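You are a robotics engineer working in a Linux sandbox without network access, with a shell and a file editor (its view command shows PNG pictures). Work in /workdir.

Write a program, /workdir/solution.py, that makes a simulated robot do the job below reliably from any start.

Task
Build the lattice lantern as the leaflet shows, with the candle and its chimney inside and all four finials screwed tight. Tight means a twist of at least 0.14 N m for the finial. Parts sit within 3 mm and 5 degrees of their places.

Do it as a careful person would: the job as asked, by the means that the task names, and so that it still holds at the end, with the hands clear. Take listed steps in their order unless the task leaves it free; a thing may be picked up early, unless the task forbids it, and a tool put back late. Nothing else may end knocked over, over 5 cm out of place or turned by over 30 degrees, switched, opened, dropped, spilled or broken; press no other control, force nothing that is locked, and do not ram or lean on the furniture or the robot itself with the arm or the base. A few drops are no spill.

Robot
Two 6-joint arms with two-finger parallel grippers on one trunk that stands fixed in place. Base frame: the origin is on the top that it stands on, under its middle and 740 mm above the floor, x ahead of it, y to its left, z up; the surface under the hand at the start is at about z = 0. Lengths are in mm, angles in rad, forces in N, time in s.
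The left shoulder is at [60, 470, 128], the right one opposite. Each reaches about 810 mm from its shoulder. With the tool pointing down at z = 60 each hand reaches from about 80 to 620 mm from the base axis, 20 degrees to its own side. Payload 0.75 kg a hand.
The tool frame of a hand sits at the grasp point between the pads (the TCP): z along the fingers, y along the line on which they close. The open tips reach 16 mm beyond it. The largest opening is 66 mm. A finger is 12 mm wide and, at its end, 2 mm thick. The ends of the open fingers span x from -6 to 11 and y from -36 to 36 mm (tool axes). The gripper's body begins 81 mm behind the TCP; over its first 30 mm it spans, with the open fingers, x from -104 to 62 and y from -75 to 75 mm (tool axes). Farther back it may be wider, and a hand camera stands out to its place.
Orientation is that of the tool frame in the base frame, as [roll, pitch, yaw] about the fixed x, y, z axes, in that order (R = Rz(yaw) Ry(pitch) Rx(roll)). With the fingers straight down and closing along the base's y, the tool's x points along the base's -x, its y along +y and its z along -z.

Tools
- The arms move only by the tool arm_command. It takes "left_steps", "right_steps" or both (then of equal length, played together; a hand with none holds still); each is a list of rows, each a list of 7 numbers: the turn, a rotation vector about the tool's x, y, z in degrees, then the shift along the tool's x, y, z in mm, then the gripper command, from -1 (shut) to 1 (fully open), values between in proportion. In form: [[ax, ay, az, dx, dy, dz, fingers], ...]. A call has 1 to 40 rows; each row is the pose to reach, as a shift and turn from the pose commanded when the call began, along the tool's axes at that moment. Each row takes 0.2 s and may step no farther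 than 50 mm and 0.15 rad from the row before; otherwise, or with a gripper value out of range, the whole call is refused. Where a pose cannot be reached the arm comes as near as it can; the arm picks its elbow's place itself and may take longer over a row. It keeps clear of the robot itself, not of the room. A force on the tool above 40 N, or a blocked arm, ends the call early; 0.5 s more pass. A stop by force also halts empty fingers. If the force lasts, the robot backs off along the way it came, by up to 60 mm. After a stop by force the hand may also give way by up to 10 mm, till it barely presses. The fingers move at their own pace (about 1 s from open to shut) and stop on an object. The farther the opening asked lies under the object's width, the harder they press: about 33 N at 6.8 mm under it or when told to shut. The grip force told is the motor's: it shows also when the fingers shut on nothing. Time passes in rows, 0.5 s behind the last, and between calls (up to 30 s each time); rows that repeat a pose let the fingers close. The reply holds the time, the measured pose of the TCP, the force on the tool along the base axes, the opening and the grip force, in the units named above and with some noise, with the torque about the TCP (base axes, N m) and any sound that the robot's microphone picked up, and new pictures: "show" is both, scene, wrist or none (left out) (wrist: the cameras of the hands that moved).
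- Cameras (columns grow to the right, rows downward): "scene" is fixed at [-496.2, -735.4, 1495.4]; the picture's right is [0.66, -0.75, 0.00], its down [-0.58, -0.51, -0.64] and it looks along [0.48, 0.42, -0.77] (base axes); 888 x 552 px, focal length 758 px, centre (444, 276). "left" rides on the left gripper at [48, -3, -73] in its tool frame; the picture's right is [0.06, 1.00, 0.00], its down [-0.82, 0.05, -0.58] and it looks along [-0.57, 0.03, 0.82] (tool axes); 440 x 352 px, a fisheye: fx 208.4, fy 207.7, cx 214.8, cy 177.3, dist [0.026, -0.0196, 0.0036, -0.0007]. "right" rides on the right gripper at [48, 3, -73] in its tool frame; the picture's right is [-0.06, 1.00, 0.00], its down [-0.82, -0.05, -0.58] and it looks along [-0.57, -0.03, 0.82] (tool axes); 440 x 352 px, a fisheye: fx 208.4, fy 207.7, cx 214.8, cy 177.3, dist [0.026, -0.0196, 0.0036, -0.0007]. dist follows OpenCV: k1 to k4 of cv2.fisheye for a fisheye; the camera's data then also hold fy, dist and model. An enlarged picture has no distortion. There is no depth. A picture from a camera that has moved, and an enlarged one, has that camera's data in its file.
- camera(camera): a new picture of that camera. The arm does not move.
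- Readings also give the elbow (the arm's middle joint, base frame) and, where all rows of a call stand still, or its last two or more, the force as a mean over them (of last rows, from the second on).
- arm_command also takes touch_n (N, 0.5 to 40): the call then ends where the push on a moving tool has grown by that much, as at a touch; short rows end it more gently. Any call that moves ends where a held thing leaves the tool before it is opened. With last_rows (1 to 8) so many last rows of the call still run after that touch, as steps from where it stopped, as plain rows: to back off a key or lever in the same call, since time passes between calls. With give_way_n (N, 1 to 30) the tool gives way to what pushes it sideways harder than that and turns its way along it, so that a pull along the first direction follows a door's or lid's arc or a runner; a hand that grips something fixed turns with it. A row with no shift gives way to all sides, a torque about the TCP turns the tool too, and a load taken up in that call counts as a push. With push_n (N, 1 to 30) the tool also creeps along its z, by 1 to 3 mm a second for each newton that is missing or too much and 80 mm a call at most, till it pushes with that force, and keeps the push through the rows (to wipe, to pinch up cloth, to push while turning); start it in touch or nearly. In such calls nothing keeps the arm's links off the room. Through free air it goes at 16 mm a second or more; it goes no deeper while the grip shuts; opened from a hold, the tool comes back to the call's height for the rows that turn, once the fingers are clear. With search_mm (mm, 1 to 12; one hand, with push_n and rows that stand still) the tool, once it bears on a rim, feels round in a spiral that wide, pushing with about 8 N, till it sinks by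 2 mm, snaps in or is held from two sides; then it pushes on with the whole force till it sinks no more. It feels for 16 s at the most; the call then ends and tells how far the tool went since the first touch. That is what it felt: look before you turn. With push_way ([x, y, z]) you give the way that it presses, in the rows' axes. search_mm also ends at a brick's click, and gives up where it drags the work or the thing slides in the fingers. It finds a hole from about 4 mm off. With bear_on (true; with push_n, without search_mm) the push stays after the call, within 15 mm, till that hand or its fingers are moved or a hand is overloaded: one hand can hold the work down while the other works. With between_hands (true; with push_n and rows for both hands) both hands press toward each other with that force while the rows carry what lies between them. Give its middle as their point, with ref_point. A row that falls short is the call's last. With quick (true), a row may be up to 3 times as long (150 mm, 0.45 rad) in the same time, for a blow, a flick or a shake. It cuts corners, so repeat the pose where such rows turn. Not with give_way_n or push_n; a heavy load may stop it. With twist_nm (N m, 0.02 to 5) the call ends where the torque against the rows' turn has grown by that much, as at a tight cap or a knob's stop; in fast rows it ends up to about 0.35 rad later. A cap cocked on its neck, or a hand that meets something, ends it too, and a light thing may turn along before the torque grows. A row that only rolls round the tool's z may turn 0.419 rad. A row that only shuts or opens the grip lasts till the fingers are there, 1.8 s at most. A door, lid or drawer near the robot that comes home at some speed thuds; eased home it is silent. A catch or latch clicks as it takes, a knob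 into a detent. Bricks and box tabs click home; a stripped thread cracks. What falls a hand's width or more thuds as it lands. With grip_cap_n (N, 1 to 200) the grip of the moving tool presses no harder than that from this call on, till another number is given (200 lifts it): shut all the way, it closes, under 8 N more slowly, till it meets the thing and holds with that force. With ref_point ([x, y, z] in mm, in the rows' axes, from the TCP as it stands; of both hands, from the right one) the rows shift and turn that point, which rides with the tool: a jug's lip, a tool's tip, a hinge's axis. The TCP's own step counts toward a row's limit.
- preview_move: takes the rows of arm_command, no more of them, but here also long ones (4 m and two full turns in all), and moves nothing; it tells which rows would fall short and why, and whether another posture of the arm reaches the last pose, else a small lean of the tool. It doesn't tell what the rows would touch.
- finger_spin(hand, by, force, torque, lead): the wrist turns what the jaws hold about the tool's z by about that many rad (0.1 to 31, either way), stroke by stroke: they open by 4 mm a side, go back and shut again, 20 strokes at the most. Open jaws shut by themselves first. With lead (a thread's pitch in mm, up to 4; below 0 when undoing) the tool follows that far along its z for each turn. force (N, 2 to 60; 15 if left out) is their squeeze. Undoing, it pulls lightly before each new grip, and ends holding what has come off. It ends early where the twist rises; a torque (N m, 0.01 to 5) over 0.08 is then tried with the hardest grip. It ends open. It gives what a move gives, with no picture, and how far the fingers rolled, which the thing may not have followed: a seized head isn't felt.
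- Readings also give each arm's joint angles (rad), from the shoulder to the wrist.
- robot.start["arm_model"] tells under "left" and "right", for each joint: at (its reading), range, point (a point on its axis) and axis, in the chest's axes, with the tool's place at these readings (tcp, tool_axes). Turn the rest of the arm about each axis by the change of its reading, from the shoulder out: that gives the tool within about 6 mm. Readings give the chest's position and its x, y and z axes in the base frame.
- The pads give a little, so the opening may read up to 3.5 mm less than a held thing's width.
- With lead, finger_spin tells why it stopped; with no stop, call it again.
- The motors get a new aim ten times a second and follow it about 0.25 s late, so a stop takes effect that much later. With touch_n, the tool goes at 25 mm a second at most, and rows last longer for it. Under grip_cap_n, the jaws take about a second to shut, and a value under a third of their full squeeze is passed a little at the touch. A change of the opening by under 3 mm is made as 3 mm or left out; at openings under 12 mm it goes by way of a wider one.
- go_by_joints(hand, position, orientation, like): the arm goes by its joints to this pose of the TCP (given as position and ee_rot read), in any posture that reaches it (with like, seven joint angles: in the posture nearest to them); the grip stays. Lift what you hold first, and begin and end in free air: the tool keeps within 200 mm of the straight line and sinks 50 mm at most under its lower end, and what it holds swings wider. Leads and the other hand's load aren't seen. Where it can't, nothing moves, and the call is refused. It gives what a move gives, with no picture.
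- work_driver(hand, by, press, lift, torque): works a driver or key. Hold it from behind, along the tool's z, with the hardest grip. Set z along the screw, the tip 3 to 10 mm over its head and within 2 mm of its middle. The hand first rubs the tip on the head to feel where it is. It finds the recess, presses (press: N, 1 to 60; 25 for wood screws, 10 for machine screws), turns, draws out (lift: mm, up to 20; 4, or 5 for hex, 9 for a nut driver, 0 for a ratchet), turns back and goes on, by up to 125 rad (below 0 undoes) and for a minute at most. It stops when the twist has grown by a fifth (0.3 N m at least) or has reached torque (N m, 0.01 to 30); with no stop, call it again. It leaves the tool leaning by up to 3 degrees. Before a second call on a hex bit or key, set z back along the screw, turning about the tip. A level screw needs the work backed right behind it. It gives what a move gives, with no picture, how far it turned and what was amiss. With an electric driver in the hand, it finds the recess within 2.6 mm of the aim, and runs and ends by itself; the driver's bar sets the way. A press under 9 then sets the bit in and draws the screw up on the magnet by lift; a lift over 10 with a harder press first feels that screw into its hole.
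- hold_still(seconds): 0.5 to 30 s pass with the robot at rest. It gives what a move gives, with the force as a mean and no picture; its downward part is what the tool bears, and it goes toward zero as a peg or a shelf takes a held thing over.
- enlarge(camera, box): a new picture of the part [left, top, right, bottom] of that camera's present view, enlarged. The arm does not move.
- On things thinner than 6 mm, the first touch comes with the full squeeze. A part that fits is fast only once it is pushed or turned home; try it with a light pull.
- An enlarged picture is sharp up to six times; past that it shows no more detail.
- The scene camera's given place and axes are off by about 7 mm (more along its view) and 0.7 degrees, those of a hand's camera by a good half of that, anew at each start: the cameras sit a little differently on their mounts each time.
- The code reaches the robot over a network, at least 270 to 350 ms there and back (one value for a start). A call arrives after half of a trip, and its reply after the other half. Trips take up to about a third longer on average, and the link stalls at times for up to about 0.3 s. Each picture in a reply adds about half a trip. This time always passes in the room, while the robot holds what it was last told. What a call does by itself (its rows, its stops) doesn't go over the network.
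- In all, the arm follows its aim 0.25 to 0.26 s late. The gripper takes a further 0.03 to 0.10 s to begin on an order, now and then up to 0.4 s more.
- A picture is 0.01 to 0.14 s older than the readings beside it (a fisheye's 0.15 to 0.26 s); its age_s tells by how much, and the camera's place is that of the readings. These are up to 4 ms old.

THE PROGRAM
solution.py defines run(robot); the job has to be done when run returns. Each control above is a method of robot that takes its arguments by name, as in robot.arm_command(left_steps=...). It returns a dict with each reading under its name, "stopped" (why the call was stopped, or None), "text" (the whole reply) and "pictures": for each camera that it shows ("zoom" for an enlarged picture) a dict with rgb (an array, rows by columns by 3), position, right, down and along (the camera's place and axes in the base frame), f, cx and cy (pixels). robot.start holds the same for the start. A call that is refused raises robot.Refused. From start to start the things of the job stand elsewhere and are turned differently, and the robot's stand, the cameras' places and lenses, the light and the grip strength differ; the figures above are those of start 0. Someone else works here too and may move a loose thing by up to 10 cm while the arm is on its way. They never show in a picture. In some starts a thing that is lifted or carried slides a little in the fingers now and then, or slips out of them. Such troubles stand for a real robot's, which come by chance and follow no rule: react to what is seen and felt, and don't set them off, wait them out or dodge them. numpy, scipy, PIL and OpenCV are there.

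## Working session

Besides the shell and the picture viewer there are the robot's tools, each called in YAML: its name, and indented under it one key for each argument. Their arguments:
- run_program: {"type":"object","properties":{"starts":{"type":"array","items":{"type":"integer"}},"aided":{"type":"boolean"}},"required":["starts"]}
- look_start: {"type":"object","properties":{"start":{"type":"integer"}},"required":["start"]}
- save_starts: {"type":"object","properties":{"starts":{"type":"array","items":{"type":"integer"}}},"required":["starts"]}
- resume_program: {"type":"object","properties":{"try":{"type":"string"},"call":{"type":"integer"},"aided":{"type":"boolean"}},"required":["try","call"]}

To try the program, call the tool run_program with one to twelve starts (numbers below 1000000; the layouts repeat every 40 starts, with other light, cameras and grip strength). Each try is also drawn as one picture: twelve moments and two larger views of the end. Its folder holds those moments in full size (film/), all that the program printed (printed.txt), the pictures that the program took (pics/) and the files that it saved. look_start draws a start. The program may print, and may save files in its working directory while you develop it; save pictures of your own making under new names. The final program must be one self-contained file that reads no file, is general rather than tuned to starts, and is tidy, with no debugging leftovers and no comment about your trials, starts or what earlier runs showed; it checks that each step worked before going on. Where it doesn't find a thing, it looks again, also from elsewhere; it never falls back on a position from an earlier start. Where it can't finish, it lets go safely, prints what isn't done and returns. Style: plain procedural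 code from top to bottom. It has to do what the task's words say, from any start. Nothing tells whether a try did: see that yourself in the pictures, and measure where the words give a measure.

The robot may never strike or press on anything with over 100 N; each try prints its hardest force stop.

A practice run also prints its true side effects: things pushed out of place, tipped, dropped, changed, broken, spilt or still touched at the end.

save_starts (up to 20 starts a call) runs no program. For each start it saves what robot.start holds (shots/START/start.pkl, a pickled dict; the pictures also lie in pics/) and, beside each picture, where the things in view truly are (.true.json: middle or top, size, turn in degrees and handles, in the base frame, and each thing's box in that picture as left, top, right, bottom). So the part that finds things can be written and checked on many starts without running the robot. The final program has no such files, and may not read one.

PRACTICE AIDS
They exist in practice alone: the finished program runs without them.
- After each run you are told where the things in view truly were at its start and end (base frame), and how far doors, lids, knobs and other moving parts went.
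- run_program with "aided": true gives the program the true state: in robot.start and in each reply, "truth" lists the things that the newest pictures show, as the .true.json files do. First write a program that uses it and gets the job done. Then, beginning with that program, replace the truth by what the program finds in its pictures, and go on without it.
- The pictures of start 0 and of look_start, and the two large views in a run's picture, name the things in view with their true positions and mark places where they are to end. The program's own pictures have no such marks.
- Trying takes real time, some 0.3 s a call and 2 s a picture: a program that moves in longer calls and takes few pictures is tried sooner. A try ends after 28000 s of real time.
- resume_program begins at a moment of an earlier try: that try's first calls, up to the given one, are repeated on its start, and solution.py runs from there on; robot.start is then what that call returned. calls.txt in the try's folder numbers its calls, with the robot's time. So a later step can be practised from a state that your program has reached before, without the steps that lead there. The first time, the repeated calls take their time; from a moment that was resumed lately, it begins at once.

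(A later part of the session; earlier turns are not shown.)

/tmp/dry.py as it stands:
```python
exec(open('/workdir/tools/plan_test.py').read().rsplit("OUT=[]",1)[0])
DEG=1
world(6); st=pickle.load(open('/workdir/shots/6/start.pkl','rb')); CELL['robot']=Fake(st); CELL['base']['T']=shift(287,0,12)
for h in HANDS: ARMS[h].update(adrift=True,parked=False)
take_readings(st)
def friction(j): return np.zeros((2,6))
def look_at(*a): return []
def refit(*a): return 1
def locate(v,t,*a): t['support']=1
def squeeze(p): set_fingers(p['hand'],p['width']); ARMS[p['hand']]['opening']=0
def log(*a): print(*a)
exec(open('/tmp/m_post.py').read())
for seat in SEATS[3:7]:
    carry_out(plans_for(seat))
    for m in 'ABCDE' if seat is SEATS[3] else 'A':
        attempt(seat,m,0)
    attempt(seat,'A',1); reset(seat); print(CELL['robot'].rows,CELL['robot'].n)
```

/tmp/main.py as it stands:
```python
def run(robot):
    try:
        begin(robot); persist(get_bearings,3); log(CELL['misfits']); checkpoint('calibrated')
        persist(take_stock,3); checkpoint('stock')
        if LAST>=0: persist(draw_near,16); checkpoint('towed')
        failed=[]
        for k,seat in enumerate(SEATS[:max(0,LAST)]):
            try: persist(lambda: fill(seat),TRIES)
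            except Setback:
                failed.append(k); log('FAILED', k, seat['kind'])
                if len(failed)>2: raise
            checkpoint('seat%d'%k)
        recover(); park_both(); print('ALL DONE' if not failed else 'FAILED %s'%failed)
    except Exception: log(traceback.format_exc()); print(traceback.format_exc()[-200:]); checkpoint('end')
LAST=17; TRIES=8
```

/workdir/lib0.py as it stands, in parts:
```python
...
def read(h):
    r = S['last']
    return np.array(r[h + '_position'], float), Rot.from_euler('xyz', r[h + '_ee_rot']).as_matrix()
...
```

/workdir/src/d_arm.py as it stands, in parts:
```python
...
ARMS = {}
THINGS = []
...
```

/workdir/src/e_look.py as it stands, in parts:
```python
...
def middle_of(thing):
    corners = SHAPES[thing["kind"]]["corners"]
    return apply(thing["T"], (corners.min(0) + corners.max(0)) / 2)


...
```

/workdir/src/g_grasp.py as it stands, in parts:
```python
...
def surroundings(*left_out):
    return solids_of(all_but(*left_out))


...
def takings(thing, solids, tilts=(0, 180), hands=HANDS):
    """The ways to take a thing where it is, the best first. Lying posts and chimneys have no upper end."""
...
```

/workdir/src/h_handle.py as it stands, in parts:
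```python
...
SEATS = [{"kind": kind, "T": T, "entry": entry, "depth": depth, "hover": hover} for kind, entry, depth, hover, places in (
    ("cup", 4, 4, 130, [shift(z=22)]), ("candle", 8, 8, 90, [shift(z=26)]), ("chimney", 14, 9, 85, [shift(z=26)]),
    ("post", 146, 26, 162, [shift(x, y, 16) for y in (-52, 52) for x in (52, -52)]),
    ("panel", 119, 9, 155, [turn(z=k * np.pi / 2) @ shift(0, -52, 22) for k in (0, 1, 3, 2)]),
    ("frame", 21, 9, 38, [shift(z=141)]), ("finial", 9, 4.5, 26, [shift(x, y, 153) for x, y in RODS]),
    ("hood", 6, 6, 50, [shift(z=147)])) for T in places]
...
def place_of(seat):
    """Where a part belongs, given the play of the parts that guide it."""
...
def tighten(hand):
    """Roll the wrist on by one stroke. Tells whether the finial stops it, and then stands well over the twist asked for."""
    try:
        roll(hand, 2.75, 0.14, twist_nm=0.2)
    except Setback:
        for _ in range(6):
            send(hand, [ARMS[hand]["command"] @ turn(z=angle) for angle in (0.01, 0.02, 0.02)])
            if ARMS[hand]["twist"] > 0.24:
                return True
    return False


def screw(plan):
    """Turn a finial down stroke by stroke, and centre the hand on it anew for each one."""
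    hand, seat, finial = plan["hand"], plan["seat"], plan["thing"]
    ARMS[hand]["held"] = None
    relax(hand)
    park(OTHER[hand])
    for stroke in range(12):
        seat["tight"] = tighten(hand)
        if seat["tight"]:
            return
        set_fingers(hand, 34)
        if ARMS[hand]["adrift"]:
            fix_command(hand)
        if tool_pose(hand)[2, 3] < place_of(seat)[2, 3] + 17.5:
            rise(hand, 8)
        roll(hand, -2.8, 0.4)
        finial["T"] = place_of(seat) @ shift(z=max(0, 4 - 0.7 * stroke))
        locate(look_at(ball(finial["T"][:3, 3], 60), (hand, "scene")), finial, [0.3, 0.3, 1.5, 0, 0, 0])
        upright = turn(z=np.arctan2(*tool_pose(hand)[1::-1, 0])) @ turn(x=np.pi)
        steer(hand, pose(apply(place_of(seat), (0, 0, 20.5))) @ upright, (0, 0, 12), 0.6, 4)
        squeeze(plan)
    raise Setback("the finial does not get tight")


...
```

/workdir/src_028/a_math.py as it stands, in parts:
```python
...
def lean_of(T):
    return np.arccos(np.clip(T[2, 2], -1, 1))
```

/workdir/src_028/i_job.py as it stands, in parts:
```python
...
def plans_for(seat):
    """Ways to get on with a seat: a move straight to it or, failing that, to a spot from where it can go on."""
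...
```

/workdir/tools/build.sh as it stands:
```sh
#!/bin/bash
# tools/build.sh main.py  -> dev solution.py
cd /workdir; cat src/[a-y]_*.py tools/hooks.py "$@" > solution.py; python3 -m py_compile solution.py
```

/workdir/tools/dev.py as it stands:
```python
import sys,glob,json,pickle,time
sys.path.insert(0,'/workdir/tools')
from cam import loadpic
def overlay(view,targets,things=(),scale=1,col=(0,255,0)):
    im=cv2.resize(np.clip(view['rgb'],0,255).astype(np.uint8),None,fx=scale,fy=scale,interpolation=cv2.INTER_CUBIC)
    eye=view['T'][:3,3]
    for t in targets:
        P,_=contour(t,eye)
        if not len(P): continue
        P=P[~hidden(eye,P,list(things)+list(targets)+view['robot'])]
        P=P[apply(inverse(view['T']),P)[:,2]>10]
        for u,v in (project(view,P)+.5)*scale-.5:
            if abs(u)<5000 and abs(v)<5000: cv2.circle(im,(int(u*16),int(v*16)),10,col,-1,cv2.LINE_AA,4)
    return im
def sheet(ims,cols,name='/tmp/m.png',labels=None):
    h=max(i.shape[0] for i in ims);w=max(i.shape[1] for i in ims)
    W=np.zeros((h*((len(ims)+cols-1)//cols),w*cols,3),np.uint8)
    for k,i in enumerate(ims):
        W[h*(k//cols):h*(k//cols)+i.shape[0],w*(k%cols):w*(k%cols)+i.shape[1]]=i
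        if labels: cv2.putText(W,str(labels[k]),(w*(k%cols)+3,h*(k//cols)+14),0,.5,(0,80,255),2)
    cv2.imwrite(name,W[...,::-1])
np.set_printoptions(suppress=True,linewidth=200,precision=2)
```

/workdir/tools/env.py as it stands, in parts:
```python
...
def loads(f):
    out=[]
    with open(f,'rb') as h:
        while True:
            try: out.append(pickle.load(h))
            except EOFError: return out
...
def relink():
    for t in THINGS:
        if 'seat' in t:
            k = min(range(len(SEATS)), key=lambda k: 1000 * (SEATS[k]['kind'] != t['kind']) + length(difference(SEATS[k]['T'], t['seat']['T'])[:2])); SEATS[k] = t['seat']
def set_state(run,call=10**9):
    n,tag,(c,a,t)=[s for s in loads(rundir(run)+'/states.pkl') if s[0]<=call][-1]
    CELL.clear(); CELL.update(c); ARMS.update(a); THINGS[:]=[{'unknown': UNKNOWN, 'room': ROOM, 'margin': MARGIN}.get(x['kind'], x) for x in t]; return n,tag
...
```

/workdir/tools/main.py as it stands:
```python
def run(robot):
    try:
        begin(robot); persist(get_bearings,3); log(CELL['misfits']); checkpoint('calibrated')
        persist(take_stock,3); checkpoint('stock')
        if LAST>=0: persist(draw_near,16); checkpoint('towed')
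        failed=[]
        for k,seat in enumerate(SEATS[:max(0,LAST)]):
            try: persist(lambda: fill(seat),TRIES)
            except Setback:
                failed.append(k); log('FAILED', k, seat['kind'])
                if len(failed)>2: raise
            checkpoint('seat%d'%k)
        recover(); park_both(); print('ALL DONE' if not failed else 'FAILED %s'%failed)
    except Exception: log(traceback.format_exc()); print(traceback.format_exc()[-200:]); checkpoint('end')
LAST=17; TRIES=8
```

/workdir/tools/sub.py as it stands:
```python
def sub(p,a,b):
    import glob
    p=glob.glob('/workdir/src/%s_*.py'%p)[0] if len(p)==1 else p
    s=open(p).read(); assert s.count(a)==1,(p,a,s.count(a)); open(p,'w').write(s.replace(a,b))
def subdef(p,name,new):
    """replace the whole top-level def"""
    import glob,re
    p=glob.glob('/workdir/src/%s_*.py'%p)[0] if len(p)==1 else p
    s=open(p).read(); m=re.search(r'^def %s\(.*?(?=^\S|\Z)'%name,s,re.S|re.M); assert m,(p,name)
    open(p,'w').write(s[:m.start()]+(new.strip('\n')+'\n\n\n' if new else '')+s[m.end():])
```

```bash
cd /workdir && cat > /tmp/z.py <<'E'
import re,glob,numpy as np
for f in sorted(glob.glob('runs/02[89]_*/dev.txt')):
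    L=open(f).read().split('\n'); s=[];b=[]
    for i,l in enumerate(L):
        if 'fit finial' in l and 'base' in l and any('[34]' in x for x in L[i-3:i]):
            w=l.split(); s.append(float(w[3])); b.append(float(w[5]))
    if s: print(f[5:16],len(s),np.sort(s)[:4],np.median(s),np.sort(b)[:3])
exec(open('tools/env.py').read())
for r in loads('runs/029_start64/reads.pkl'):
    if r['call'] in (1049,1050,1051,1069,1070,1071): print(r['call'],r['left_width'],r['left_position'])
E
python3 /tmp/z.py
```

```text
028_start44 28 [0.13 0.24 0.3  0.32] 0.48 [0.37 0.38 0.4 ]
028_start46 28 [0.22 0.3  0.34 0.35] 0.475 [0.35 0.35 0.36]
028_start47 28 [0.21 0.26 0.3  0.37] 0.49 [0.26 0.26 0.27]
028_start50 28 [0.16 0.19 0.22 0.22] 0.495 [0.28 0.28 0.29]
028_start52 28 [0.24 0.33 0.37 0.42] 0.47 [0.33 0.34 0.34]
028_start53 28 [0.22 0.22 0.32 0.33] 0.43 [0.25 0.26 0.27]
028_start55 28 [0.32 0.37 0.38 0.41] 0.485 [0.41 0.42 0.42]
028_start56 28 [0.27 0.27 0.33 0.46] 0.515 [0.26 0.27 0.28]
028_start57 28 [0.23 0.33 0.34 0.35] 0.505 [0.26 0.27 0.27]
028_start58 28 [0.25 0.3  0.35 0.37] 0.445 [0.33 0.37 0.37]
028_start59 28 [0.27 0.36 0.41 0.43] 0.485 [0.37 0.38 0.39]
028_start61 28 [0.21 0.21 0.3  0.32] 0.455 [0.31 0.31 0.32]
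029_start62 28 [0.26 0.29 0.34 0.4 ] 0.46499999999999997 [0.22 0.28 0.31]
029_start63 28 [0.2  0.23 0.23 0.24] 0.45 [0.37 0.41 0.42]
029_start64 30 [0.1  0.13 0.23 0.31] 0.485 [0.21 0.31 0.33]
029_start66 15 [0.12 0.3  0.32 0.37] 0.45 [0.35 0.37 0.37]
029_start67 28 [0.26 0.27 0.28 0.4 ] 0.475 [0.25 0.25 0.26]
029_start70 28 [0.23 0.4  0.41 0.42] 0.45 [0.34 0.34 0.34]
029_start71 28 [0.38 0.43 0.43 0.44] 0.5 [0.29 0.31 0.33]
029_start72 28 [0.19 0.36 0.39 0.39] 0.45 [0.38 0.38 0.39]
029_start73 28 [0.22 0.26 0.27 0.34] 0.445 [0.39 0.39 0.39]
029_start74 21 [0.21 0.35 0.36 0.43] 0.47 [0.37 0.38 0.39]
1049 19.6 [237.0, 53.5, 186.5]
1050 0.0 [237.1, 54.0, 186.4]
1051 0.0 [237.2, 54.0, 186.5]
1069 19.6 [255.6, 69.3, 184.2]
1070 0.0 [252.2, 67.7, 185.4]
1071 0.0 [252.2, 67.7, 185.4]
```

```bash
cd /workdir && cat > /tmp/e.py <<'E'
exec(open('tools/sub.py').read())
sub('h','''    except Setback:
        for _ in range(6):
''','''    except Setback:
        if ARMS[hand]["width"] < 15:
            raise
        for _ in range(6):
''')
sub('h','place_of(seat)[2, 3] + 17.5:','place_of(seat)[2, 3] + 17.2:')
sub('h','(0, 0, 20.5))) @ upright, (0, 0, 12), 0.6, 4)','(0, 0, 19.6))) @ upright, (0.7, 0, 12), 0.6, 4)')
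E
python3 /tmp/e.py
cat > /tmp/t68.py <<'E'
exec(open('/workdir/tools/env.py').read())
import sys,time
for run,call in (('029_start68',200),('029_start75',290)):
    print(set_state(run,call)); relink()
    c=[t for t in THINGS if t['kind']=='candle'][0]
    print(middle_of(c).round(), c['T'][:3,2].round(2))
    t=time.time()
    for w in takings(c,surroundings(c))[:8]: print(' take',w['hand'],w['width'],w['tilt'],round(w['merit'],1),(w['start']@w['grip'])[:3,3].round(),(w['start']@w['grip'])[:3,2].round(2))
    for p in plans_for(SEATS[1])[:3]: print(' plan',p['thing']['kind'],p['hand'],p['width'],p['tilt'],round(p['merit'],1),p['end'][:3,3].round(),round(lean_of(p['end']),2),'seat' in p)
    print(time.time()-t)
E
python3 /tmp/t68.py
```

```text
(199, 'seat1')
[ 173. -421.   16.] [-0.01 -1.    0.01]
 take right 60 55 -28.8 [ 190. -421.   22.] [-0.42 -0.   -0.91]
 take right 60 70 -29.1 [ 190. -421.   25.] [-0.42 -0.   -0.91]
 take right 60 90 -31.0 [ 192. -421.   22.] [-0.71  0.   -0.71]
 take right 60 110 -33.3 [ 185. -421.   27.] [-0.42 -0.   -0.91]
 take right 60 125 -34.2 [ 185. -421.   24.] [-0.42 -0.   -0.91]
 take right 60 110 -35.4 [ 190. -421.   28.] [-0.57 -0.   -0.82]
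 take right 60 125 -36.5 [ 191. -421.   26.] [-0.77  0.   -0.64]
 plan candle right 60 55 -34.3 [ 350. -459.   16.] 1.57 False
 plan candle right 60 55 -34.4 [ 476. -414.   16.] 1.57 False
 plan candle right 60 55 -34.5 [ 480. -471.   16.] 1.57 False
4.814534425735474
(289, 'seat1')
[ 200. -465.   16.] [-0.17 -0.98  0.01]
 take right 60 55 -15.1 [ 218. -468.   17.] [-0.63  0.11 -0.77]
 take right 60 55 -15.1 [ 216. -468.   24.] [-0.63  0.11 -0.77]
 take right 60 55 -15.1 [ 215. -467.   30.] [-0.63  0.11 -0.77]
 take right 60 70 -15.7 [ 219. -468.   20.] [-0.63  0.11 -0.77]
 take right 60 70 -15.7 [ 216. -468.   26.] [-0.63  0.11 -0.77]
 take right 60 70 -15.7 [ 212. -467.   32.] [-0.63  0.11 -0.77]
 take right 60 90 -16.5 [ 218. -468.   26.] [-0.49  0.08 -0.87]
 take right 60 90 -16.5 [ 212. -467.   30.] [-0.49  0.08 -0.87]
 plan candle right 60 55 -19.8 [104.  -3.  16.] 1.57 False
 plan candle right 60 55 -19.8 [104.  -3.  16.] 1.57 False
 plan candle right 60 55 -19.8 [104.  -3.  16.] 1.57 False
7.403730392456055
```

```bash
cd /workdir && cat tools/plan_test.py | head -70; nproc; (timeout 550 python3 tools/plan_test.py "[28,35,26,34,36,37,38,39,5,11,14,20,25,29]" 2>&1 | tail -40 | cut -c1-250)
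```

```text
exec(open('/workdir/tools/det_test.py').read().split("if __name__")[0])
import copy
def log(*a): pass
S0=copy.deepcopy(SEATS)
def world(s):
    set_state('013_start3'); CELL['pulls']=0; SEATS[:]=copy.deepcopy(S0); rnd=np.random.default_rng(s)
    for h in HANDS: ARMS[h].update(stand=SHOULDERS[h],zero=np.zeros(6),parked=True)
    T=truths.load(s%40); p=min([x['centre'] for x in T if x['name']=='grooved post'],key=lambda c:c[1])
    CELL['base']={'kind':'base','T':shift(p[0]-55,p[1]-150,12)}; CELL['board']={'kind':'board','T':shift(p[0]-77,p[1]-150,0)}
    THINGS[:]=[ROOM,MARGIN,CELL['base'],CELL['board'],{'kind':'leaflet','T':shift(p[0]+140,p[1]-265,0)}]
    for x in T:
        g={'kind':NAME[x['name']]}; g['T']=turn(z=np.radians(x['yaw']) if x['tilt']<3 else rnd.uniform(-3,3))@turn(x=np.radians(x['tilt']))
        if 3<=x['tilt']<30 or x['tilt']>115:
            d=np.array(x['centre'][:2])-CELL['board']['T'][:2,3]; e=np.abs(np.abs(d)-(148,375)); n=np.eye(3)[e.argmin()]*np.sign(d[e.argmin()])
            g['T']=turn(*np.cross(UP,n)*np.radians(x['tilt']))@turn(z=np.radians(x['yaw']))
        g['T']=pose(x['centre']-middle_of(g))@g['T']; THINGS.append(g)
        if g['kind'] in RACKS: THINGS.append({'kind':RACKS[g['kind']][0],'T':g['T']})
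    while missing('finial'):
        g={'kind':'finial','T':shift(rnd.uniform(110,480),rnd.uniform(-400,340),11)@turn(z=rnd.uniform(-3,3))@turn(x=1.78)}; g['T'][2,3]+=ground(g['T'][None,:3,3])[0]
        if gap([g],surroundings()[1])>18 and gap([g],surroundings()[0])>-2 and np.ptp(ground(around(g,5)))==0 and min(length((g['T']-SHOULDERS[h])[:2,3]) for h in HANDS)<540: THINGS.append(g)
OUT=[]
def carry_out(plans):
    if not plans: raise Setback('none')
    p=plans[0]; t=p['thing']
    if 'seat' in p:
        t.update(T=p['end'],seat=p['seat']); p['seat']['part']=t; p['seat']['T']=inverse(CELL['base']['T'])@p['end']
        if p['merit']<-35 and t['kind']!='finial' or lean_of(p['start'])>1: OUT.append('%s(%d,%d,%d)'%(t['kind'][:3],p['merit'],p['tilt'],p['drop']))
    else:
        t['T']=p['end']; l=lean_of(t['T']); want=np.radians(RESTS[t['kind']][int(l>1)][0]); ax=unit(np.cross(UP,t['T'][:3,2])); m=middle_of(t)
        t['T']=pose(m)@turn(*ax*(want-l))@pose(-m)@t['T']; t['T']=shift(z=ground(m[None])[0]-apply(t['T'],SHAPES[t['kind']]['corners'])[:,2].min())@t['T']
        OUT.append('%s%s%s%d'%(t['kind'][:3] if t['kind']!='finial' else '','_' if lean_of(t['T'])>1 else '>',p['hand'][0],p['tilt']))
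def pull(rod,motion):
    if not takings(rod,surroundings()): raise Setback('rod')
    b=CELL['base']; r=(rod['T']-b['T'])[:3,3]; d=motion[:3,3]; p=rod['T'][:3,3]
    b['T']=motion@pose(p)@turn(z=np.cross(r,d)[2]/16600)@pose(-p)@b['T']; OUT.append('P'); CELL['pulls']+=1
    for t in THINGS:
        while t['kind']=='finial' and gap([t],bodies([b]))<0: t['T']=pose(2*unit(d))@t['T']; OUT[-1]+='!'
if __name__=='__main__':
  for s in eval(sys.argv[1]):
    world(s); OUT[:]=[]; t0=time.time(); seat={'kind':'tow'}
    try:
        for _ in range(20):
            CELL['calls']+=1
            if draw_near(): break
        OUT.append(str(CELL['base']['T'][:2,3].round().astype(int)))
        for seat in SEATS:
            for _ in range(6):
                CELL['calls']+=1
                if 'part' not in seat: carry_out(plans_for(seat))
            if 'part' not in seat: raise Setback('loop')
    except Setback as e: 
        OUT.append('FAIL %s %s'%(seat['kind'],e)); pickle.dump((CELL,ARMS,THINGS),open('/tmp/fail%d.pkl'%s,'wb'))
        for t in THINGS:
            if t['kind']==seat['kind'] and 'seat' not in t: OUT.append('%s ax%s %s'%(middle_of(t).round(),t['T'][:3,2],[(w['hand'],w['tilt'],w['width'],int(w['merit'])) for w in takings(t,surroundings(t))]))
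    print(s,'%ds'%(time.time()-t0),*OUT,flush=True)
2
28 23s P P [283   0] can(-28,70,0) pan(-35,-70,20) >l-60 >l-70 _r100 >r70 _r100 >r60
35 31s >r0 P P P [285   4] can_r110 can(-18,70,0) _l100 >l60 >r0 >r60 >r-70
26 28s _r130 P P [283  10] >l70 _r-100 >r60 >r60 >r60
34 32s _l130 _r100 P P P [285   4] _l100 >l60 >l60 >r60 >l60
36 23s _r100 P P [283   0] can(-21,-70,0) pan(-35,-70,20) _l130 >l70 _r130 >r60 >r70 >r70
37 22s P P [280   1] pan(-39,70,20) _r100 >r0 >r60 >r60 >r60
38 23s >l-60 P P [283   0] pan(-35,-70,20) >l-70 >r-60 >r60
39 25s _r100 >l60 P P [283   0] pan(-35,-70,20) >r60 >r60
5 31s can>r10 >r-70 P P P [285   4] >l60 _r130 >r70 >r60
11 27s P _l-130 P [286  -1] >l60 _l100 >l60 >r70 >r-70
14 30s >r60 _l130 P P P [285   4] >l60 >r-30 >r60 >r-70
20 28s can>r20 >l-60 P P [283   0] pan(-35,-70,20) >l70 >r70 _l100 >l60
25 38s >l60 >r-60 P P [283   0] can_r90 can(-18,70,0) chi(-24,30,0) pan(-35,-70,20) _r130 >r60 >r60
29 28s _r100 P P P [285   4] chi(-13,30,0) >l70 >r60 >r60 >r60
```

```bash
cd /workdir && (timeout 500 python3 tools/dry.py 36 0.0 2>&1 | tail -8 | cut -c1-200) & (cd /workdir; timeout 500 python3 tools/dry.py 28 0.004 2>&1 | tail -8 | cut -c1-200); wait
```

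```text
The lantern is built and its finials are tight.
Trying again: fake stop.
Trying again: fake stop.
The lantern is built and its finials are tight.
```

```bash
cd /workdir && tools/build.sh && rm -rf src_030 && cp -r src src_030
df -h /workdir | tail -1
```

```text
/dev/vda        252G  9.1G   73G  12% /
```

run_program:
  starts: [76,77,78,79,108,115,106,114,85,91,94,100]

```text
start 76: the program ran to its end; ended at 3366 s after 1513 calls; force stops 0; side effects: none; picture: runs/030_start76/film.png
truly, at the start (base frame, mm): grooved post middle [380.0, 325.0, 75.0], turned -90.0 degrees; lattice panel middle [240.0, 295.0, 71.0], turned 0.0 degrees; grooved post middle [380.0, 270.0, 75.0], turned -90.0 degrees; lattice panel middle [240.0, 250.0, 71.0], turned 0.0 degrees; grooved post middle [380.0, 215.0, 75.0], turned -90.0 degrees; lattice panel middle [240.0, 205.0, 71.0], turned 0.0 degrees; grooved post middle [380.0, 160.0, 75.0], turned -90.0 degrees; lattice panel middle [240.0, 160.0, 71.0], turned 0.0 degrees; candle cup middle [220.0, -140.0, 21.0], turned -90.0 degrees; pillar candle middle [113.0, -276.0, 16.0], turned 89.0 degrees; chimney middle [188.0, -352.0, 65.0], turned 146.0 degrees; top frame middle [360.0, -170.0, 18.0], turned -90.0 degrees; copper hood middle [312.0, -377.0, 36.0], turned 96.0 degrees; finial middle [136.0, -201.0, 9.0], turned -162.0 degrees; finial middle [461.0, 142.0, 13.0], turned -1.0 degrees; finial middle [164.0, -11.0, 21.0], turned 95.0 degrees
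truly, at the end (base frame, mm): grooved post middle [330.0, -55.0, 90.0], turned -91.0 degrees; lattice panel middle [332.0, -3.0, 93.0], turned 88.0 degrees; grooved post middle [225.0, -51.0, 90.0], turned -92.0 degrees; lattice panel middle [277.0, -53.0, 93.0], turned 178.0 degrees; grooved post middle [334.0, 49.0, 90.0], turned -91.0 degrees; lattice panel middle [228.0, 1.0, 93.0], turned 88.0 degrees; grooved post middle [230.0, 53.0, 90.0], turned -4.0 degrees; lattice panel middle [282.0, 50.0, 93.0], turned 178.0 degrees; candle cup middle [280.0, 0.0, 43.0], turned -48.0 degrees; top frame middle [280.0, -1.0, 159.0], turned -92.0 degrees; copper hood middle [280.0, -1.0, 184.0], turned -93.0 degrees; finial middle [230.0, 53.0, 180.0], turned 14.0 degrees; finial middle [334.0, 49.0, 180.0], turned -123.0 degrees; finial middle [330.0, -55.0, 180.0], turned 59.0 degrees; finial middle [226.0, -51.0, 180.0], turned 19.0 degrees
The lantern is built and its finials are tight.

start 77: the program ran to its end; ended at 2806 s after 1260 calls; force stops 0; side effects: none; picture: runs/030_start77/film.png
truly, at the start (base frame, mm): grooved post middle [380.0, 325.0, 75.0], turned -90.0 degrees; lattice panel middle [240.0, 295.0, 71.0], turned 0.0 degrees; grooved post middle [380.0, 270.0, 75.0], turned -90.0 degrees; lattice panel middle [240.0, 250.0, 71.0], turned 0.0 degrees; grooved post middle [380.0, 215.0, 75.0], turned -90.0 degrees; lattice panel middle [240.0, 205.0, 71.0], turned 0.0 degrees; grooved post middle [380.0, 160.0, 75.0], turned -90.0 degrees; lattice panel middle [240.0, 160.0, 71.0], turned 0.0 degrees; candle cup middle [220.0, -140.0, 21.0], turned -90.0 degrees; pillar candle middle [170.0, 108.0, 42.0],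 turned -101.0 degrees; chimney middle [182.0, -301.0, 65.0], turned 99.0 degrees; top frame middle [374.0, -149.0, 18.0], turned 0.0 degrees; copper hood middle [439.0, -290.0, 38.0], turned 93.0 degrees; finial middle [128.0, -58.0, 9.0], turned 53.0 degrees; finial middle [196.0, -204.0, 21.0], turned -129.0 degrees; finial middle [132.0, -116.0, 15.0], turned 172.0 degrees
truly, at the end (base frame, mm): grooved post middle [328.0, -45.0, 91.0], turned -93.0 degrees; lattice panel middle [276.0, -43.0, 93.0], turned 179.0 degrees; grooved post middle [223.0, -42.0, 91.0], turned -92.0 degrees; lattice panel middle [329.0, 7.0, 93.0], turned 88.0 degrees; grooved post middle [331.0, 59.0, 91.0], turned -92.0 degrees; lattice panel middle [225.0, 11.0, 93.0], turned 88.0 degrees; grooved post middle [228.0, 62.0, 90.0], turned 88.0 degrees; lattice panel middle [279.0, 61.0, 93.0], turned 178.0 degrees; candle cup middle [278.0, 9.0, 43.0], turned 60.0 degrees; pillar candle middle [278.0, 9.0, 68.0], turned 143.0 degrees; chimney middle [277.0, 10.0, 91.0], turned -92.0 degrees; top frame middle [278.0, 7.0, 159.0], turned -2.0 degrees; copper hood middle [278.0, 8.0, 184.0], turned -92.0 degrees; finial middle [332.0, 58.0, 180.0], turned 80.0 degrees; finial middle [328.0, -46.0, 180.0], turned 60.0 degrees; finial middle [228.0, 62.0, 180.0], turned -26.0 degrees
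The lantern is built and its finials are tight.

start 78: the program ran to its end; ended at 3005 s after 1412 calls; force stops 0; side effects: none; picture: runs/030_start78/film.png
truly, at the start (base frame, mm): grooved post middle [380.0, 325.0, 75.0], turned -90.0 degrees; lattice panel middle [240.0, 295.0, 71.0], turned 0.0 degrees; grooved post middle [380.0, 270.0, 75.0], turned -90.0 degrees; lattice panel middle [240.0, 250.0, 71.0], turned 0.0 degrees; grooved post middle [380.0, 215.0, 75.0], turned -90.0 degrees; lattice panel middle [240.0, 205.0, 71.0], turned 0.0 degrees; grooved post middle [380.0, 160.0, 75.0], turned -90.0 degrees; lattice panel middle [240.0, 160.0, 71.0], turned 0.0 degrees; candle cup middle [246.0, -334.0, 21.0], turned 179.0 degrees; pillar candle middle [240.0, -208.0, 42.0], turned 158.0 degrees; chimney middle [159.0, -332.0, 65.0], turned -170.0 degrees; top frame middle [360.0, -170.0, 18.0], turned -90.0 degrees; copper hood middle [339.0, -360.0, 38.0], turned -96.0 degrees; finial middle [176.0, 341.0, 21.0], turned 99.0 degrees; finial middle [201.0, 103.0, 21.0], turned 51.0 degrees; finial middle [208.0, -147.0, 21.0], turned -155.0 degrees
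truly, at the end (base frame, mm): grooved post middle [332.0, -55.0, 90.0], turned -94.0 degrees; lattice panel middle [280.0, -51.0, 93.0], turned 176.0 degrees; grooved post middle [228.0, -48.0, 90.0], turned -95.0 degrees; lattice panel middle [335.0, -3.0, 93.0], turned 86.0 degrees; grooved post middle [338.0, 49.0, 90.0], turned -93.0 degrees; lattice panel middle [232.0, 4.0, 93.0], turned 87.0 degrees; grooved post middle [235.0, 56.0, 90.0], turned 86.0 degrees; lattice panel middle [287.0, 52.0, 93.0], turned 176.0 degrees; candle cup middle [283.0, 1.0, 43.0], turned 126.0 degrees; pillar candle middle [283.0, 1.0, 68.0], turned -176.0 degrees; top frame middle [284.0, 1.0, 159.0], turned 177.0 degrees; copper hood middle [284.0, 2.0, 184.0], turned 176.0 degrees; finial middle [339.0, 49.0, 180.0], turned -12.0 degrees; finial middle [332.0, -54.0, 180.0], turned 30.0 degrees; finial middle [235.0, 56.0, 180.0], turned 15.0 degrees; finial middle [228.0, -48.0, 180.0], turned 40.0 degrees
Trying again: stopped in row 3 (left hand): the held thing left the tool; the commanded pose is now the measured one.
The lantern is built and its finials are tight.

start 79: the program ran to its end; ended at 2926 s after 1366 calls; force stops 0; side effects: none; picture: runs/030_start79/film.png
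truly, at the start (base frame, mm): grooved post middle [380.0, 325.0, 75.0], turned -90.0 degrees; lattice panel middle [240.0, 295.0, 71.0], turned 0.0 degrees; grooved post middle [380.0, 270.0, 75.0], turned -90.0 degrees; lattice panel middle [240.0, 250.0, 71.0], turned 0.0 degrees; grooved post middle [380.0, 215.0, 75.0], turned -90.0 degrees; lattice panel middle [240.0, 205.0, 71.0], turned 0.0 degrees; grooved post middle [380.0, 160.0, 75.0], turned -90.0 degrees; lattice panel middle [240.0, 160.0, 71.0], turned 0.0 degrees; candle cup middle [145.0, -180.0, 18.0], turned -115.0 degrees; pillar candle middle [234.0, -207.0, 42.0], turned -55.0 degrees; chimney middle [272.0, -295.0, 65.0], turned 28.0 degrees; top frame middle [360.0, -170.0, 18.0], turned -90.0 degrees; copper hood middle [373.0, -341.0, 38.0], turned -66.0 degrees; finial middle [465.0, 147.0, 13.0], turned -26.0 degrees; finial middle [238.0, -113.0, 21.0], turned 79.0 degrees; finial middle [200.0, 31.0, 21.0], turned 107.0 degrees
truly, at the end (base frame, mm): grooved post middle [334.0, -52.0, 90.0], turned -92.0 degrees; lattice panel middle [336.0, 0.0, 93.0], turned 87.0 degrees; grooved post middle [230.0, -47.0, 90.0], turned -92.0 degrees; lattice panel middle [282.0, -50.0, 93.0], turned 177.0 degrees; grooved post middle [339.0, 52.0, 90.0], turned -92.0 degrees; lattice panel middle [232.0, 4.0, 93.0], turned 88.0 degrees; grooved post middle [235.0, 56.0, 90.0], turned 87.0 degrees; lattice panel middle [286.0, 54.0, 93.0], turned 177.0 degrees; candle cup middle [284.0, 2.0, 43.0], turned 151.0 degrees; pillar candle middle [284.0, 3.0, 68.0], turned 21.0 degrees; chimney middle [285.0, 3.0, 91.0], turned -148.0 degrees; top frame middle [284.0, 3.0, 159.0], turned -92.0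 degrees; copper hood middle [285.0, 3.0, 184.0], turned 177.0 degrees; finial middle [235.0, 56.0, 180.0], turned 86.0 degrees; finial middle [334.0, -52.0, 180.0], turned 20.0 degrees; finial middle [339.0, 52.0, 180.0], turned -62.0 degrees
Trying again: the finial is not where it was.
The lantern is built and its finials are tight.

start 108: the program ran to its end; ended at 2984 s after 1407 calls; force stops 0; side effects: none; picture: runs/030_start108/film.png
truly, at the start (base frame, mm): grooved post middle [380.0, 325.0, 75.0], turned -90.0 degrees; lattice panel middle [240.0, 295.0, 71.0], turned 0.0 degrees; grooved post middle [380.0, 270.0, 75.0], turned -90.0 degrees; lattice panel middle [240.0, 250.0, 71.0], turned 0.0 degrees; grooved post middle [380.0, 215.0, 75.0], turned -90.0 degrees; lattice panel middle [240.0, 205.0, 71.0], turned 0.0 degrees; grooved post middle [380.0, 160.0, 75.0], turned -90.0 degrees; lattice panel middle [240.0, 160.0, 71.0], turned 0.0 degrees; candle cup middle [230.0, -179.0, 21.0], turned 88.0 degrees; pillar candle middle [181.0, -416.0, 16.0], turned 0.0 degrees; chimney middle [210.0, -292.0, 65.0], turned -9.0 degrees; top frame middle [392.0, -164.0, 18.0], turned -179.0 degrees; copper hood middle [309.0, -314.0, 38.0], turned -108.0 degrees; finial middle [149.0, -219.0, 13.0], turned -173.0 degrees; finial middle [141.0, -75.0, 9.0], turned -141.0 degrees; finial middle [310.0, 190.0, 21.0], turned -125.0 degrees
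truly, at the end (base frame, mm): grooved post middle [310.0, -58.0, 90.0], turned -103.0 degrees; lattice panel middle [260.0, -46.0, 93.0], turned 167.0 degrees; grooved post middle [210.0, -34.0, 90.0], turned -104.0 degrees; lattice panel middle [222.0, 17.0, 93.0], turned 77.0 degrees; grooved post middle [335.0, 43.0, 90.0], turned -103.0 degrees; lattice panel middle [284.0, 55.0, 93.0], turned 166.0 degrees; grooved post middle [234.0, 68.0, 90.0], turned -14.0 degrees; lattice panel middle [323.0, -7.0, 93.0], turned 76.0 degrees; candle cup middle [273.0, 5.0, 43.0], turned 112.0 degrees; top frame middle [272.0, 6.0, 159.0], turned 76.0 degrees; copper hood middle [273.0, 5.0, 184.0], turned 76.0 degrees; finial middle [311.0, -58.0, 180.0], turned 31.0 degrees; finial middle [234.0, 68.0, 180.0], turned 37.0 degrees; finial middle [335.0, 43.0, 180.0], turned -90.0 degrees; finial middle [210.0, -33.0, 180.0], turned -147.0 degrees
Trying again: stopped in row 7 (right hand): the held thing left the tool; the commanded pose is now the measured one.
Trying again: stopped in row 8 (right hand): the held thing left the tool; the commanded pose is now the measured one.
The lantern is built and its finials are tight.

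start 115: the program ran to its end; ended at 3168 s after 1409 calls; force stops 0; side effects: none; picture: runs/030_start115/film.png
truly, at the start (base frame, mm): grooved post middle [430.0, 275.0, 75.0], turned -90.0 degrees; lattice panel middle [290.0, 245.0, 71.0], turned 0.0 degrees; grooved post middle [430.0, 220.0, 75.0], turned -90.0 degrees; lattice panel middle [290.0, 200.0, 71.0], turned 0.0 degrees; grooved post middle [430.0, 165.0, 75.0], turned -90.0 degrees; lattice panel middle [290.0, 155.0, 71.0], turned 0.0 degrees; grooved post middle [430.0, 110.0, 75.0], turned -90.0 degrees; lattice panel middle [290.0, 110.0, 71.0], turned 0.0 degrees; candle cup middle [270.0, -190.0, 21.0], turned -90.0 degrees; pillar candle middle [199.0, -468.0, 16.0], turned 170.0 degrees; chimney middle [297.0, -295.0, 65.0], turned 87.0 degrees; top frame middle [410.0, -220.0, 18.0], turned -90.0 degrees; copper hood middle [446.0, -432.0, 35.0], turned 39.0 degrees; finial middle [301.0, 341.0, 13.0], turned 39.0 degrees; finial middle [212.0, -248.0, 21.0], turned -148.0 degrees; finial middle [245.0, -67.0, 27.0], turned -90.0 degrees
truly, at the end (base frame, mm): grooved post middle [341.0, -51.0, 90.0], turned -94.0 degrees; lattice panel middle [288.0, -47.0, 93.0], turned 176.0 degrees; grooved post middle [237.0, -43.0, 90.0], turned -94.0 degrees; lattice panel middle [345.0, 1.0, 93.0], turned 86.0 degrees; grooved post middle [349.0, 53.0, 90.0], turned -93.0 degrees; lattice panel middle [241.0, 9.0, 93.0], turned 86.0 degrees; grooved post middle [245.0, 61.0, 90.0], turned -95.0 degrees; lattice panel middle [297.0, 56.0, 93.0], turned 176.0 degrees; candle cup middle [293.0, 5.0, 43.0], turned 115.0 degrees; chimney middle [292.0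, 5.0, 91.0], turned -97.0 degrees; top frame middle [293.0, 5.0, 159.0], turned 86.0 degrees; copper hood middle [294.0, 5.0, 184.0], turned -4.0 degrees; finial middle [245.0, 61.0, 180.0], turned -110.0 degrees; finial middle [341.0, -50.0, 180.0], turned 100.0 degrees; finial middle [349.0, 53.0, 180.0], turned 172.0 degrees; finial middle [237.0, -43.0, 180.0], turned 27.0 degrees
Trying again: the fingers missed the finial.
Trying again: the candle is not where it was.
Trying again: the finial is not where it was.
Trying again: stopped in row 15 (left hand): the held thing left the tool; the commanded pose is now the measured one.
Trying again: stopped in row 7 (left hand): the held thing left the tool; the commanded pose is now the measured one.
The lantern is built and its finials are tight.

start 106: the program ran to its end; ended at 3087 s after 1472 calls; force stops 0; side effects: none; picture: runs/030_start106/film.png
truly, at the start (base frame, mm): grooved post middle [380.0, 325.0, 75.0], turned -90.0 degrees; lattice panel middle [240.0, 295.0, 71.0], turned 0.0 degrees; grooved post middle [380.0, 270.0, 75.0], turned -90.0 degrees; lattice panel middle [240.0, 250.0, 71.0], turned 0.0 degrees; grooved post middle [380.0, 215.0, 75.0], turned -90.0 degrees; lattice panel middle [240.0, 205.0, 71.0], turned 0.0 degrees; grooved post middle [380.0, 160.0, 75.0], turned -90.0 degrees; lattice panel middle [240.0, 160.0, 71.0], turned 0.0 degrees; candle cup middle [176.0, -148.0, 21.0], turned 151.0 degrees; pillar candle middle [221.0, -260.0, 42.0], turned 105.0 degrees; chimney middle [217.0, -330.0, 65.0], turned 71.0 degrees; top frame middle [339.0, -154.0, 18.0], turned 88.0 degrees; copper hood middle [431.0, -313.0, 38.0], turned 39.0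 degrees; finial middle [428.0, 164.0, 21.0], turned -76.0 degrees; finial middle [122.0, 44.0, 9.0], turned -47.0 degrees; finial middle [124.0, -225.0, 9.0], turned 146.0 degrees
truly, at the end (base frame, mm): grooved post middle [331.0, -52.0, 90.0], turned -89.0 degrees; lattice panel middle [278.0, -52.0, 93.0], turned -179.0 degrees; grooved post middle [226.0, -53.0, 90.0], turned -90.0 degrees; lattice panel middle [330.0, 1.0, 93.0], turned 91.0 degrees; grooved post middle [330.0, 53.0, 90.0], turned -90.0 degrees; lattice panel middle [226.0, -1.0, 93.0], turned 90.0 degrees; grooved post middle [225.0, 52.0, 90.0], turned -178.0 degrees; lattice panel middle [278.0, 52.0, 93.0], turned -180.0 degrees; candle cup middle [278.0, 0.0, 43.0], turned -27.0 degrees; pillar candle middle [277.0, -1.0, 68.0], turned -60.0 degrees; top frame middle [278.0, 0.0, 159.0], turned 1.0 degrees; copper hood middle [278.0, 0.0, 184.0], turned -89.0 degrees; finial middle [329.0, 53.0, 180.0], turned -10.0 degrees; finial middle [330.0, -51.0, 180.0], turned 150.0 degrees; finial middle [226.0, -52.0, 180.0], turned -24.0 degrees; finial middle [225.0, 52.0, 180.0], turned -52.0 degrees
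Trying again: stopped in row 9 (right hand): the held thing left the tool; the commanded pose is now the measured one.
Trying again: stopped in row 6 (left hand): the held thing left the tool; the commanded pose is now the measured one.
Trying again: stopped in row 6 (left hand): the held thing left the tool; the commanded pose is now the measured one.
The lantern is built and its finials are tight.

start 114: the program ran to its end; ended at 2134 s after 886 calls; force stops 0; side effects: none; picture: runs/030_start114/film.png
truly, at the start (base frame, mm): grooved post middle [430.0, 275.0, 75.0], turned -90.0 degrees; lattice panel middle [290.0, 245.0, 71.0], turned 0.0 degrees; grooved post middle [430.0, 220.0, 75.0], turned -90.0 degrees; lattice panel middle [290.0, 200.0, 71.0], turned 0.0 degrees; grooved post middle [430.0, 165.0, 75.0], turned -90.0 degrees; lattice panel middle [290.0, 155.0, 71.0], turned 0.0 degrees; grooved post middle [430.0, 110.0, 75.0], turned -90.0 degrees; lattice panel middle [290.0, 110.0, 71.0], turned 0.0 degrees; candle cup middle [246.0, -183.0, 21.0], turned 86.0 degrees; pillar candle middle [216.0, -388.0, 42.0], turned 156.0 degrees; chimney middle [303.0, -387.0, 65.0], turned 103.0 degrees; top frame middle [410.0, -220.0, 18.0], turned -90.0 degrees; copper hood middle [451.0, -366.0, 38.0], turned -159.0 degrees; finial middle [482.0, 149.0, 21.0], turned 58.0 degrees; finial middle [211.0, 64.0, 21.0], turned -179.0 degrees; finial middle [163.0, 11.0, 9.0], turned -160.0 degrees
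truly, at the end (base frame, mm): grooved post middle [230.0, -47.0, 91.0], turned -91.0 degrees; lattice panel middle [335.0, 4.0, 93.0], turned 89.0 degrees; grooved post middle [336.0, 56.0, 91.0], turned -91.0 degrees; lattice panel middle [282.0, -47.0, 93.0], turned -1.0 degrees; grooved post middle [232.0, 57.0, 91.0], turned -90.0 degrees; lattice panel middle [231.0, 6.0, 93.0], turned 89.0 degrees; grooved post middle [334.0, -48.0, 91.0], turned -89.0 degrees; lattice panel middle [284.0, 57.0, 93.0], turned -1.0 degrees; candle cup middle [283.0, 5.0, 43.0], turned 120.0 degrees; pillar candle middle [283.0, 5.0, 68.0], turned -136.0 degrees; chimney middle [284.0, 5.0, 91.0], turned -60.0 degrees; top frame middle [304.0, 41.0, 159.0], turned -97.0 degrees; copper hood middle [451.0, -366.0, 38.0], turned -159.0 degrees; finial middle [482.0, 149.0, 21.0], turned 58.0 degrees; finial middle [154.0, -145.0, 15.0], turned 77.0 degrees; finial middle [163.0, 11.0, 9.0], turned -160.0 degrees
Trying again: stopped in row 18 (right hand): the held thing left the tool; the commanded pose is now the measured one.
py", line 1862, in survey
    if CELL['surveys'] > 4: raise KeyboardInterrupt('dev survey cap')
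                            ^^^^^^^^^^^^^^^^^^^^^^^^^^^^^^^^^^^^^^^^^
KeyboardInterrupt: dev survey cap

start 85: the program ran to its end; ended at 2942 s after 1417 calls; force stops 0; side effects: none; picture: runs/030_start85/film.png
truly, at the start (base frame, mm): grooved post middle [430.0, 275.0, 75.0], turned -90.0 degrees; lattice panel middle [290.0, 245.0, 71.0], turned 0.0 degrees; grooved post middle [430.0, 220.0, 75.0], turned -90.0 degrees; lattice panel middle [290.0, 200.0, 71.0], turned 0.0 degrees; grooved post middle [430.0, 165.0, 75.0], turned -90.0 degrees; lattice panel middle [290.0, 155.0, 71.0], turned 0.0 degrees; grooved post middle [430.0, 110.0, 75.0], turned -90.0 degrees; lattice panel middle [290.0, 110.0, 71.0], turned 0.0 degrees; candle cup middle [230.0, -166.0, 21.0], turned -113.0 degrees; pillar candle middle [238.0, -73.0, 42.0], turned -56.0 degrees; chimney middle [268.0, -283.0, 65.0], turned -91.0 degrees; top frame middle [448.0, -267.0, 18.0], turned 64.0 degrees; copper hood middle [395.0, -428.0, 35.0], turned -174.0 degrees; finial middle [237.0, 324.0, 21.0], turned 134.0 degrees; finial middle [190.0, -278.0, 12.0], turned -180.0 degrees; finial middle [186.0, -25.0, 9.0], turned 174.0 degrees
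truly, at the end (base frame, mm): grooved post middle [225.0, -46.0, 90.0], turned -100.0 degrees; lattice panel middle [276.0, -56.0, 93.0], turned -10.0 degrees; grooved post middle [347.0, 37.0, 90.0], turned -101.0 degrees; lattice panel middle [234.0, 5.0, 93.0], turned 79.0 degrees; grooved post middle [244.0, 56.0, 90.0], turned -101.0 degrees; lattice panel middle [337.0, -14.0, 93.0], turned 79.0 degrees; grooved post middle [327.0, -65.0, 90.0], turned -101.0 degrees; lattice panel middle [295.0, 46.0, 93.0], turned 169.0 degrees; candle cup middle [286.0, -4.0, 43.0], turned -104.0 degrees; pillar candle middle [286.0, -4.0, 68.0], turned -71.0 degrees; chimney middle [287.0, -4.0, 91.0], turned 77.0 degrees; top frame middle [285.0, -5.0, 159.0], turned -11.0 degrees; copper hood middle [285.0, -5.0, 184.0], turned -11.0 degrees; finial middle [346.0, 37.0, 180.0], turned -66.0 degrees; finial middle [327.0, -65.0, 180.0], turned -13.0 degrees; finial middle [244.0, 56.0, 180.0], turned -65.0 degrees
Trying again: the fingers missed the finial.
Trying again: stopped in row 4 (left hand): the held thing left the tool; the commanded pose is now the measured one.
Trying again: the fingers missed the finial.
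Trying again: the finial is not where it was.
The lantern is built and its finials are tight.

start 91: the program ran to its end; ended at 2882 s after 1314 calls; force stops 0; side effects: none; picture: runs/030_start91/film.png
truly, at the start (base frame, mm): grooved post middle [380.0, 275.0, 75.0], turned -90.0 degrees; lattice panel middle [240.0, 245.0, 71.0], turned 0.0 degrees; grooved post middle [380.0, 220.0, 75.0], turned -90.0 degrees; lattice panel middle [240.0, 200.0, 71.0], turned 0.0 degrees; grooved post middle [380.0, 165.0, 75.0], turned -90.0 degrees; lattice panel middle [240.0, 155.0, 71.0], turned 0.0 degrees; grooved post middle [380.0, 110.0, 75.0], turned -90.0 degrees; lattice panel middle [240.0, 110.0, 71.0], turned 0.0 degrees; candle cup middle [197.0, -190.0, 21.0], turned 28.0 degrees; pillar candle middle [225.0, -411.0, 42.0], turned -113.0 degrees; chimney middle [168.0, -343.0, 65.0], turned -14.0 degrees; top frame middle [360.0, -220.0, 18.0], turned -90.0 degrees; copper hood middle [341.0, -413.0, 38.0], turned -85.0 degrees; finial middle [245.0, 76.0, 21.0], turned 149.0 degrees; finial middle [426.0, 96.0, 21.0], turned 31.0 degrees; finial middle [241.0, -349.0, 21.0], turned 162.0 degrees
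truly, at the end (base frame, mm): lattice panel middle [267.0, -50.0, 93.0], turned 177.0 degrees; grooved post middle [215.0, -48.0, 90.0], turned -93.0 degrees; lattice panel middle [218.0, 3.0, 93.0], turned 87.0 degrees; grooved post middle [325.0, 50.0, 90.0], turned -91.0 degrees; lattice panel middle [323.0, -2.0, 93.0], turned 87.0 degrees; grooved post middle [221.0, 56.0, 90.0], turned -5.0 degrees; lattice panel middle [273.0, 53.0, 93.0], turned 177.0 degrees; candle cup middle [270.0, 1.0, 43.0], turned 54.0 degrees; pillar candle middle [270.0, 0.0, 68.0], turned -175.0 degrees; chimney middle [270.0, 1.0, 91.0], turned 157.0 degrees; top frame middle [270.0, 2.0, 159.0], turned -93.0 degrees; copper hood middle [270.0, 2.0, 184.0], turned 177.0 degrees; finial middle [325.0, 50.0, 180.0], turned 34.0 degrees; finial middle [221.0, 56.0, 180.0], turned 117.0 degrees; finial middle [215.0, -48.0, 180.0], turned 73.0 degrees; finial middle [319.0, -54.0, 180.0], turned -35.0 degrees
The lantern is built and its finials are tight.

start 94: the program ran to its end; ended at 3054 s after 1364 calls; force stops 0; side effects: none; picture: runs/030_start94/film.png
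truly, at the start (base frame, mm): grooved post middle [430.0, 275.0, 75.0], turned -90.0 degrees; lattice panel middle [290.0, 245.0, 71.0], turned 0.0 degrees; grooved post middle [430.0, 220.0, 75.0], turned -90.0 degrees; lattice panel middle [290.0, 200.0, 71.0], turned 0.0 degrees; grooved post middle [430.0, 165.0, 75.0], turned -90.0 degrees; lattice panel middle [290.0, 155.0, 71.0], turned 0.0 degrees; grooved post middle [430.0, 110.0, 75.0], turned -90.0 degrees; lattice panel middle [290.0, 110.0, 71.0], turned 0.0 degrees; candle cup middle [270.0, -190.0, 21.0], turned -90.0 degrees; pillar candle middle [229.0, -254.0, 42.0], turned -69.0 degrees; chimney middle [232.0, -398.0, 65.0], turned 101.0 degrees; top frame middle [410.0, -220.0, 18.0], turned -90.0 degrees; copper hood middle [448.0, -357.0, 38.0], turned 57.0 degrees; finial middle [290.0, -258.0, 21.0], turned -48.0 degrees; finial middle [221.0, -81.0, 21.0], turned -147.0 degrees; finial middle [195.0, 74.0, 9.0], turned 138.0 degrees
truly, at the end (base frame, mm): grooved post middle [337.0, -45.0, 90.0], turned -93.0 degrees; lattice panel middle [285.0, -42.0, 93.0], turned 177.0 degrees; grooved post middle [233.0, -39.0, 90.0], turned -92.0 degrees; lattice panel middle [340.0, 7.0, 93.0], turned 87.0 degrees; grooved post middle [341.0, 59.0, 90.0], turned -92.0 degrees; lattice panel middle [235.0, 13.0, 93.0], turned 87.0 degrees; grooved post middle [237.0, 65.0, 90.0], turned -93.0 degrees; lattice panel middle [289.0, 62.0, 93.0], turned 177.0 degrees; candle cup middle [287.0, 10.0, 43.0], turned 128.0 degrees; pillar candle middle [287.0, 10.0, 68.0], turned -33.0 degrees; chimney middle [287.0, 10.0, 91.0], turned -62.0 degrees; top frame middle [287.0, 10.0, 159.0], turned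 -92.0 degrees; copper hood middle [448.0, -357.0, 38.0], turned 57.0 degrees; finial middle [238.0, 64.0, 180.0], turned -62.0 degrees; finial middle [233.0, -39.0, 180.0], turned 77.0 degrees; finial middle [195.0, 74.0, 9.0], turned 138.0 degrees
Trying again: stopped in row 5 (right hand): the held thing left the tool; the commanded pose is now the measured one.
Trying again: stopped in row 7 (right hand): the held thing left the tool; the commanded pose is now the measured one.
py", line 1862, in survey
    if CELL['surveys'] > 4: raise KeyboardInterrupt('dev survey cap')
                            ^^^^^^^^^^^^^^^^^^^^^^^^^^^^^^^^^^^^^^^^^
KeyboardInterrupt: dev survey cap

start 100: the program ran to its end; ended at 3104 s after 1456 calls; force stops 0; side effects: none; picture: runs/030_start100/film.png
truly, at the start (base frame, mm): grooved post middle [380.0, 325.0, 75.0], turned -90.0 degrees; lattice panel middle [240.0, 295.0, 71.0], turned 0.0 degrees; grooved post middle [380.0, 270.0, 75.0], turned -90.0 degrees; lattice panel middle [240.0, 250.0, 71.0], turned 0.0 degrees; grooved post middle [380.0, 215.0, 75.0], turned -90.0 degrees; lattice panel middle [240.0, 205.0, 71.0], turned 0.0 degrees; grooved post middle [380.0, 160.0, 75.0], turned -90.0 degrees; lattice panel middle [240.0, 160.0, 71.0], turned 0.0 degrees; candle cup middle [165.0, -111.0, 21.0], turned 179.0 degrees; pillar candle middle [244.0, -98.0, 42.0], turned 175.0 degrees; chimney middle [227.0, -354.0, 65.0], turned 101.0 degrees; top frame middle [382.0, -199.0, 18.0], turned 54.0 degrees; copper hood middle [422.0, -375.0, 36.0], turned -69.0 degrees; finial middle [213.0, 85.0, 21.0], turned -133.0 degrees; finial middle [126.0, 260.0, 9.0], turned -144.0 degrees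; finial middle [150.0, 136.0, 13.0], turned -167.0 degrees
truly, at the end (base frame, mm): grooved post middle [330.0, -46.0, 90.0], turned -92.0 degrees; lattice panel middle [333.0, 6.0, 93.0], turned 87.0 degrees; grooved post middle [226.0, -40.0, 90.0], turned -93.0 degrees; lattice panel middle [278.0, -43.0, 93.0], turned 176.0 degrees; grooved post middle [336.0, 58.0, 90.0], turned -95.0 degrees; lattice panel middle [229.0, 12.0, 93.0], turned 86.0 degrees; grooved post middle [232.0, 64.0, 90.0], turned 88.0 degrees; lattice panel middle [284.0, 62.0, 93.0], turned 177.0 degrees; pillar candle middle [281.0, 9.0, 68.0], turned 77.0 degrees; top frame middle [281.0, 9.0, 159.0], turned -4.0 degrees; copper hood middle [281.0, 9.0, 184.0], turned 87.0 degrees; finial middle [226.0, -40.0, 180.0], turned 60.0 degrees; finial middle [330.0, -46.0, 180.0], turned 9.0 degrees; finial middle [336.0, 58.0, 180.0], turned -86.0 degrees; finial middle [232.0, 64.0, 180.0], turned -51.0 degrees
The lantern is built and its finials are tight.
```

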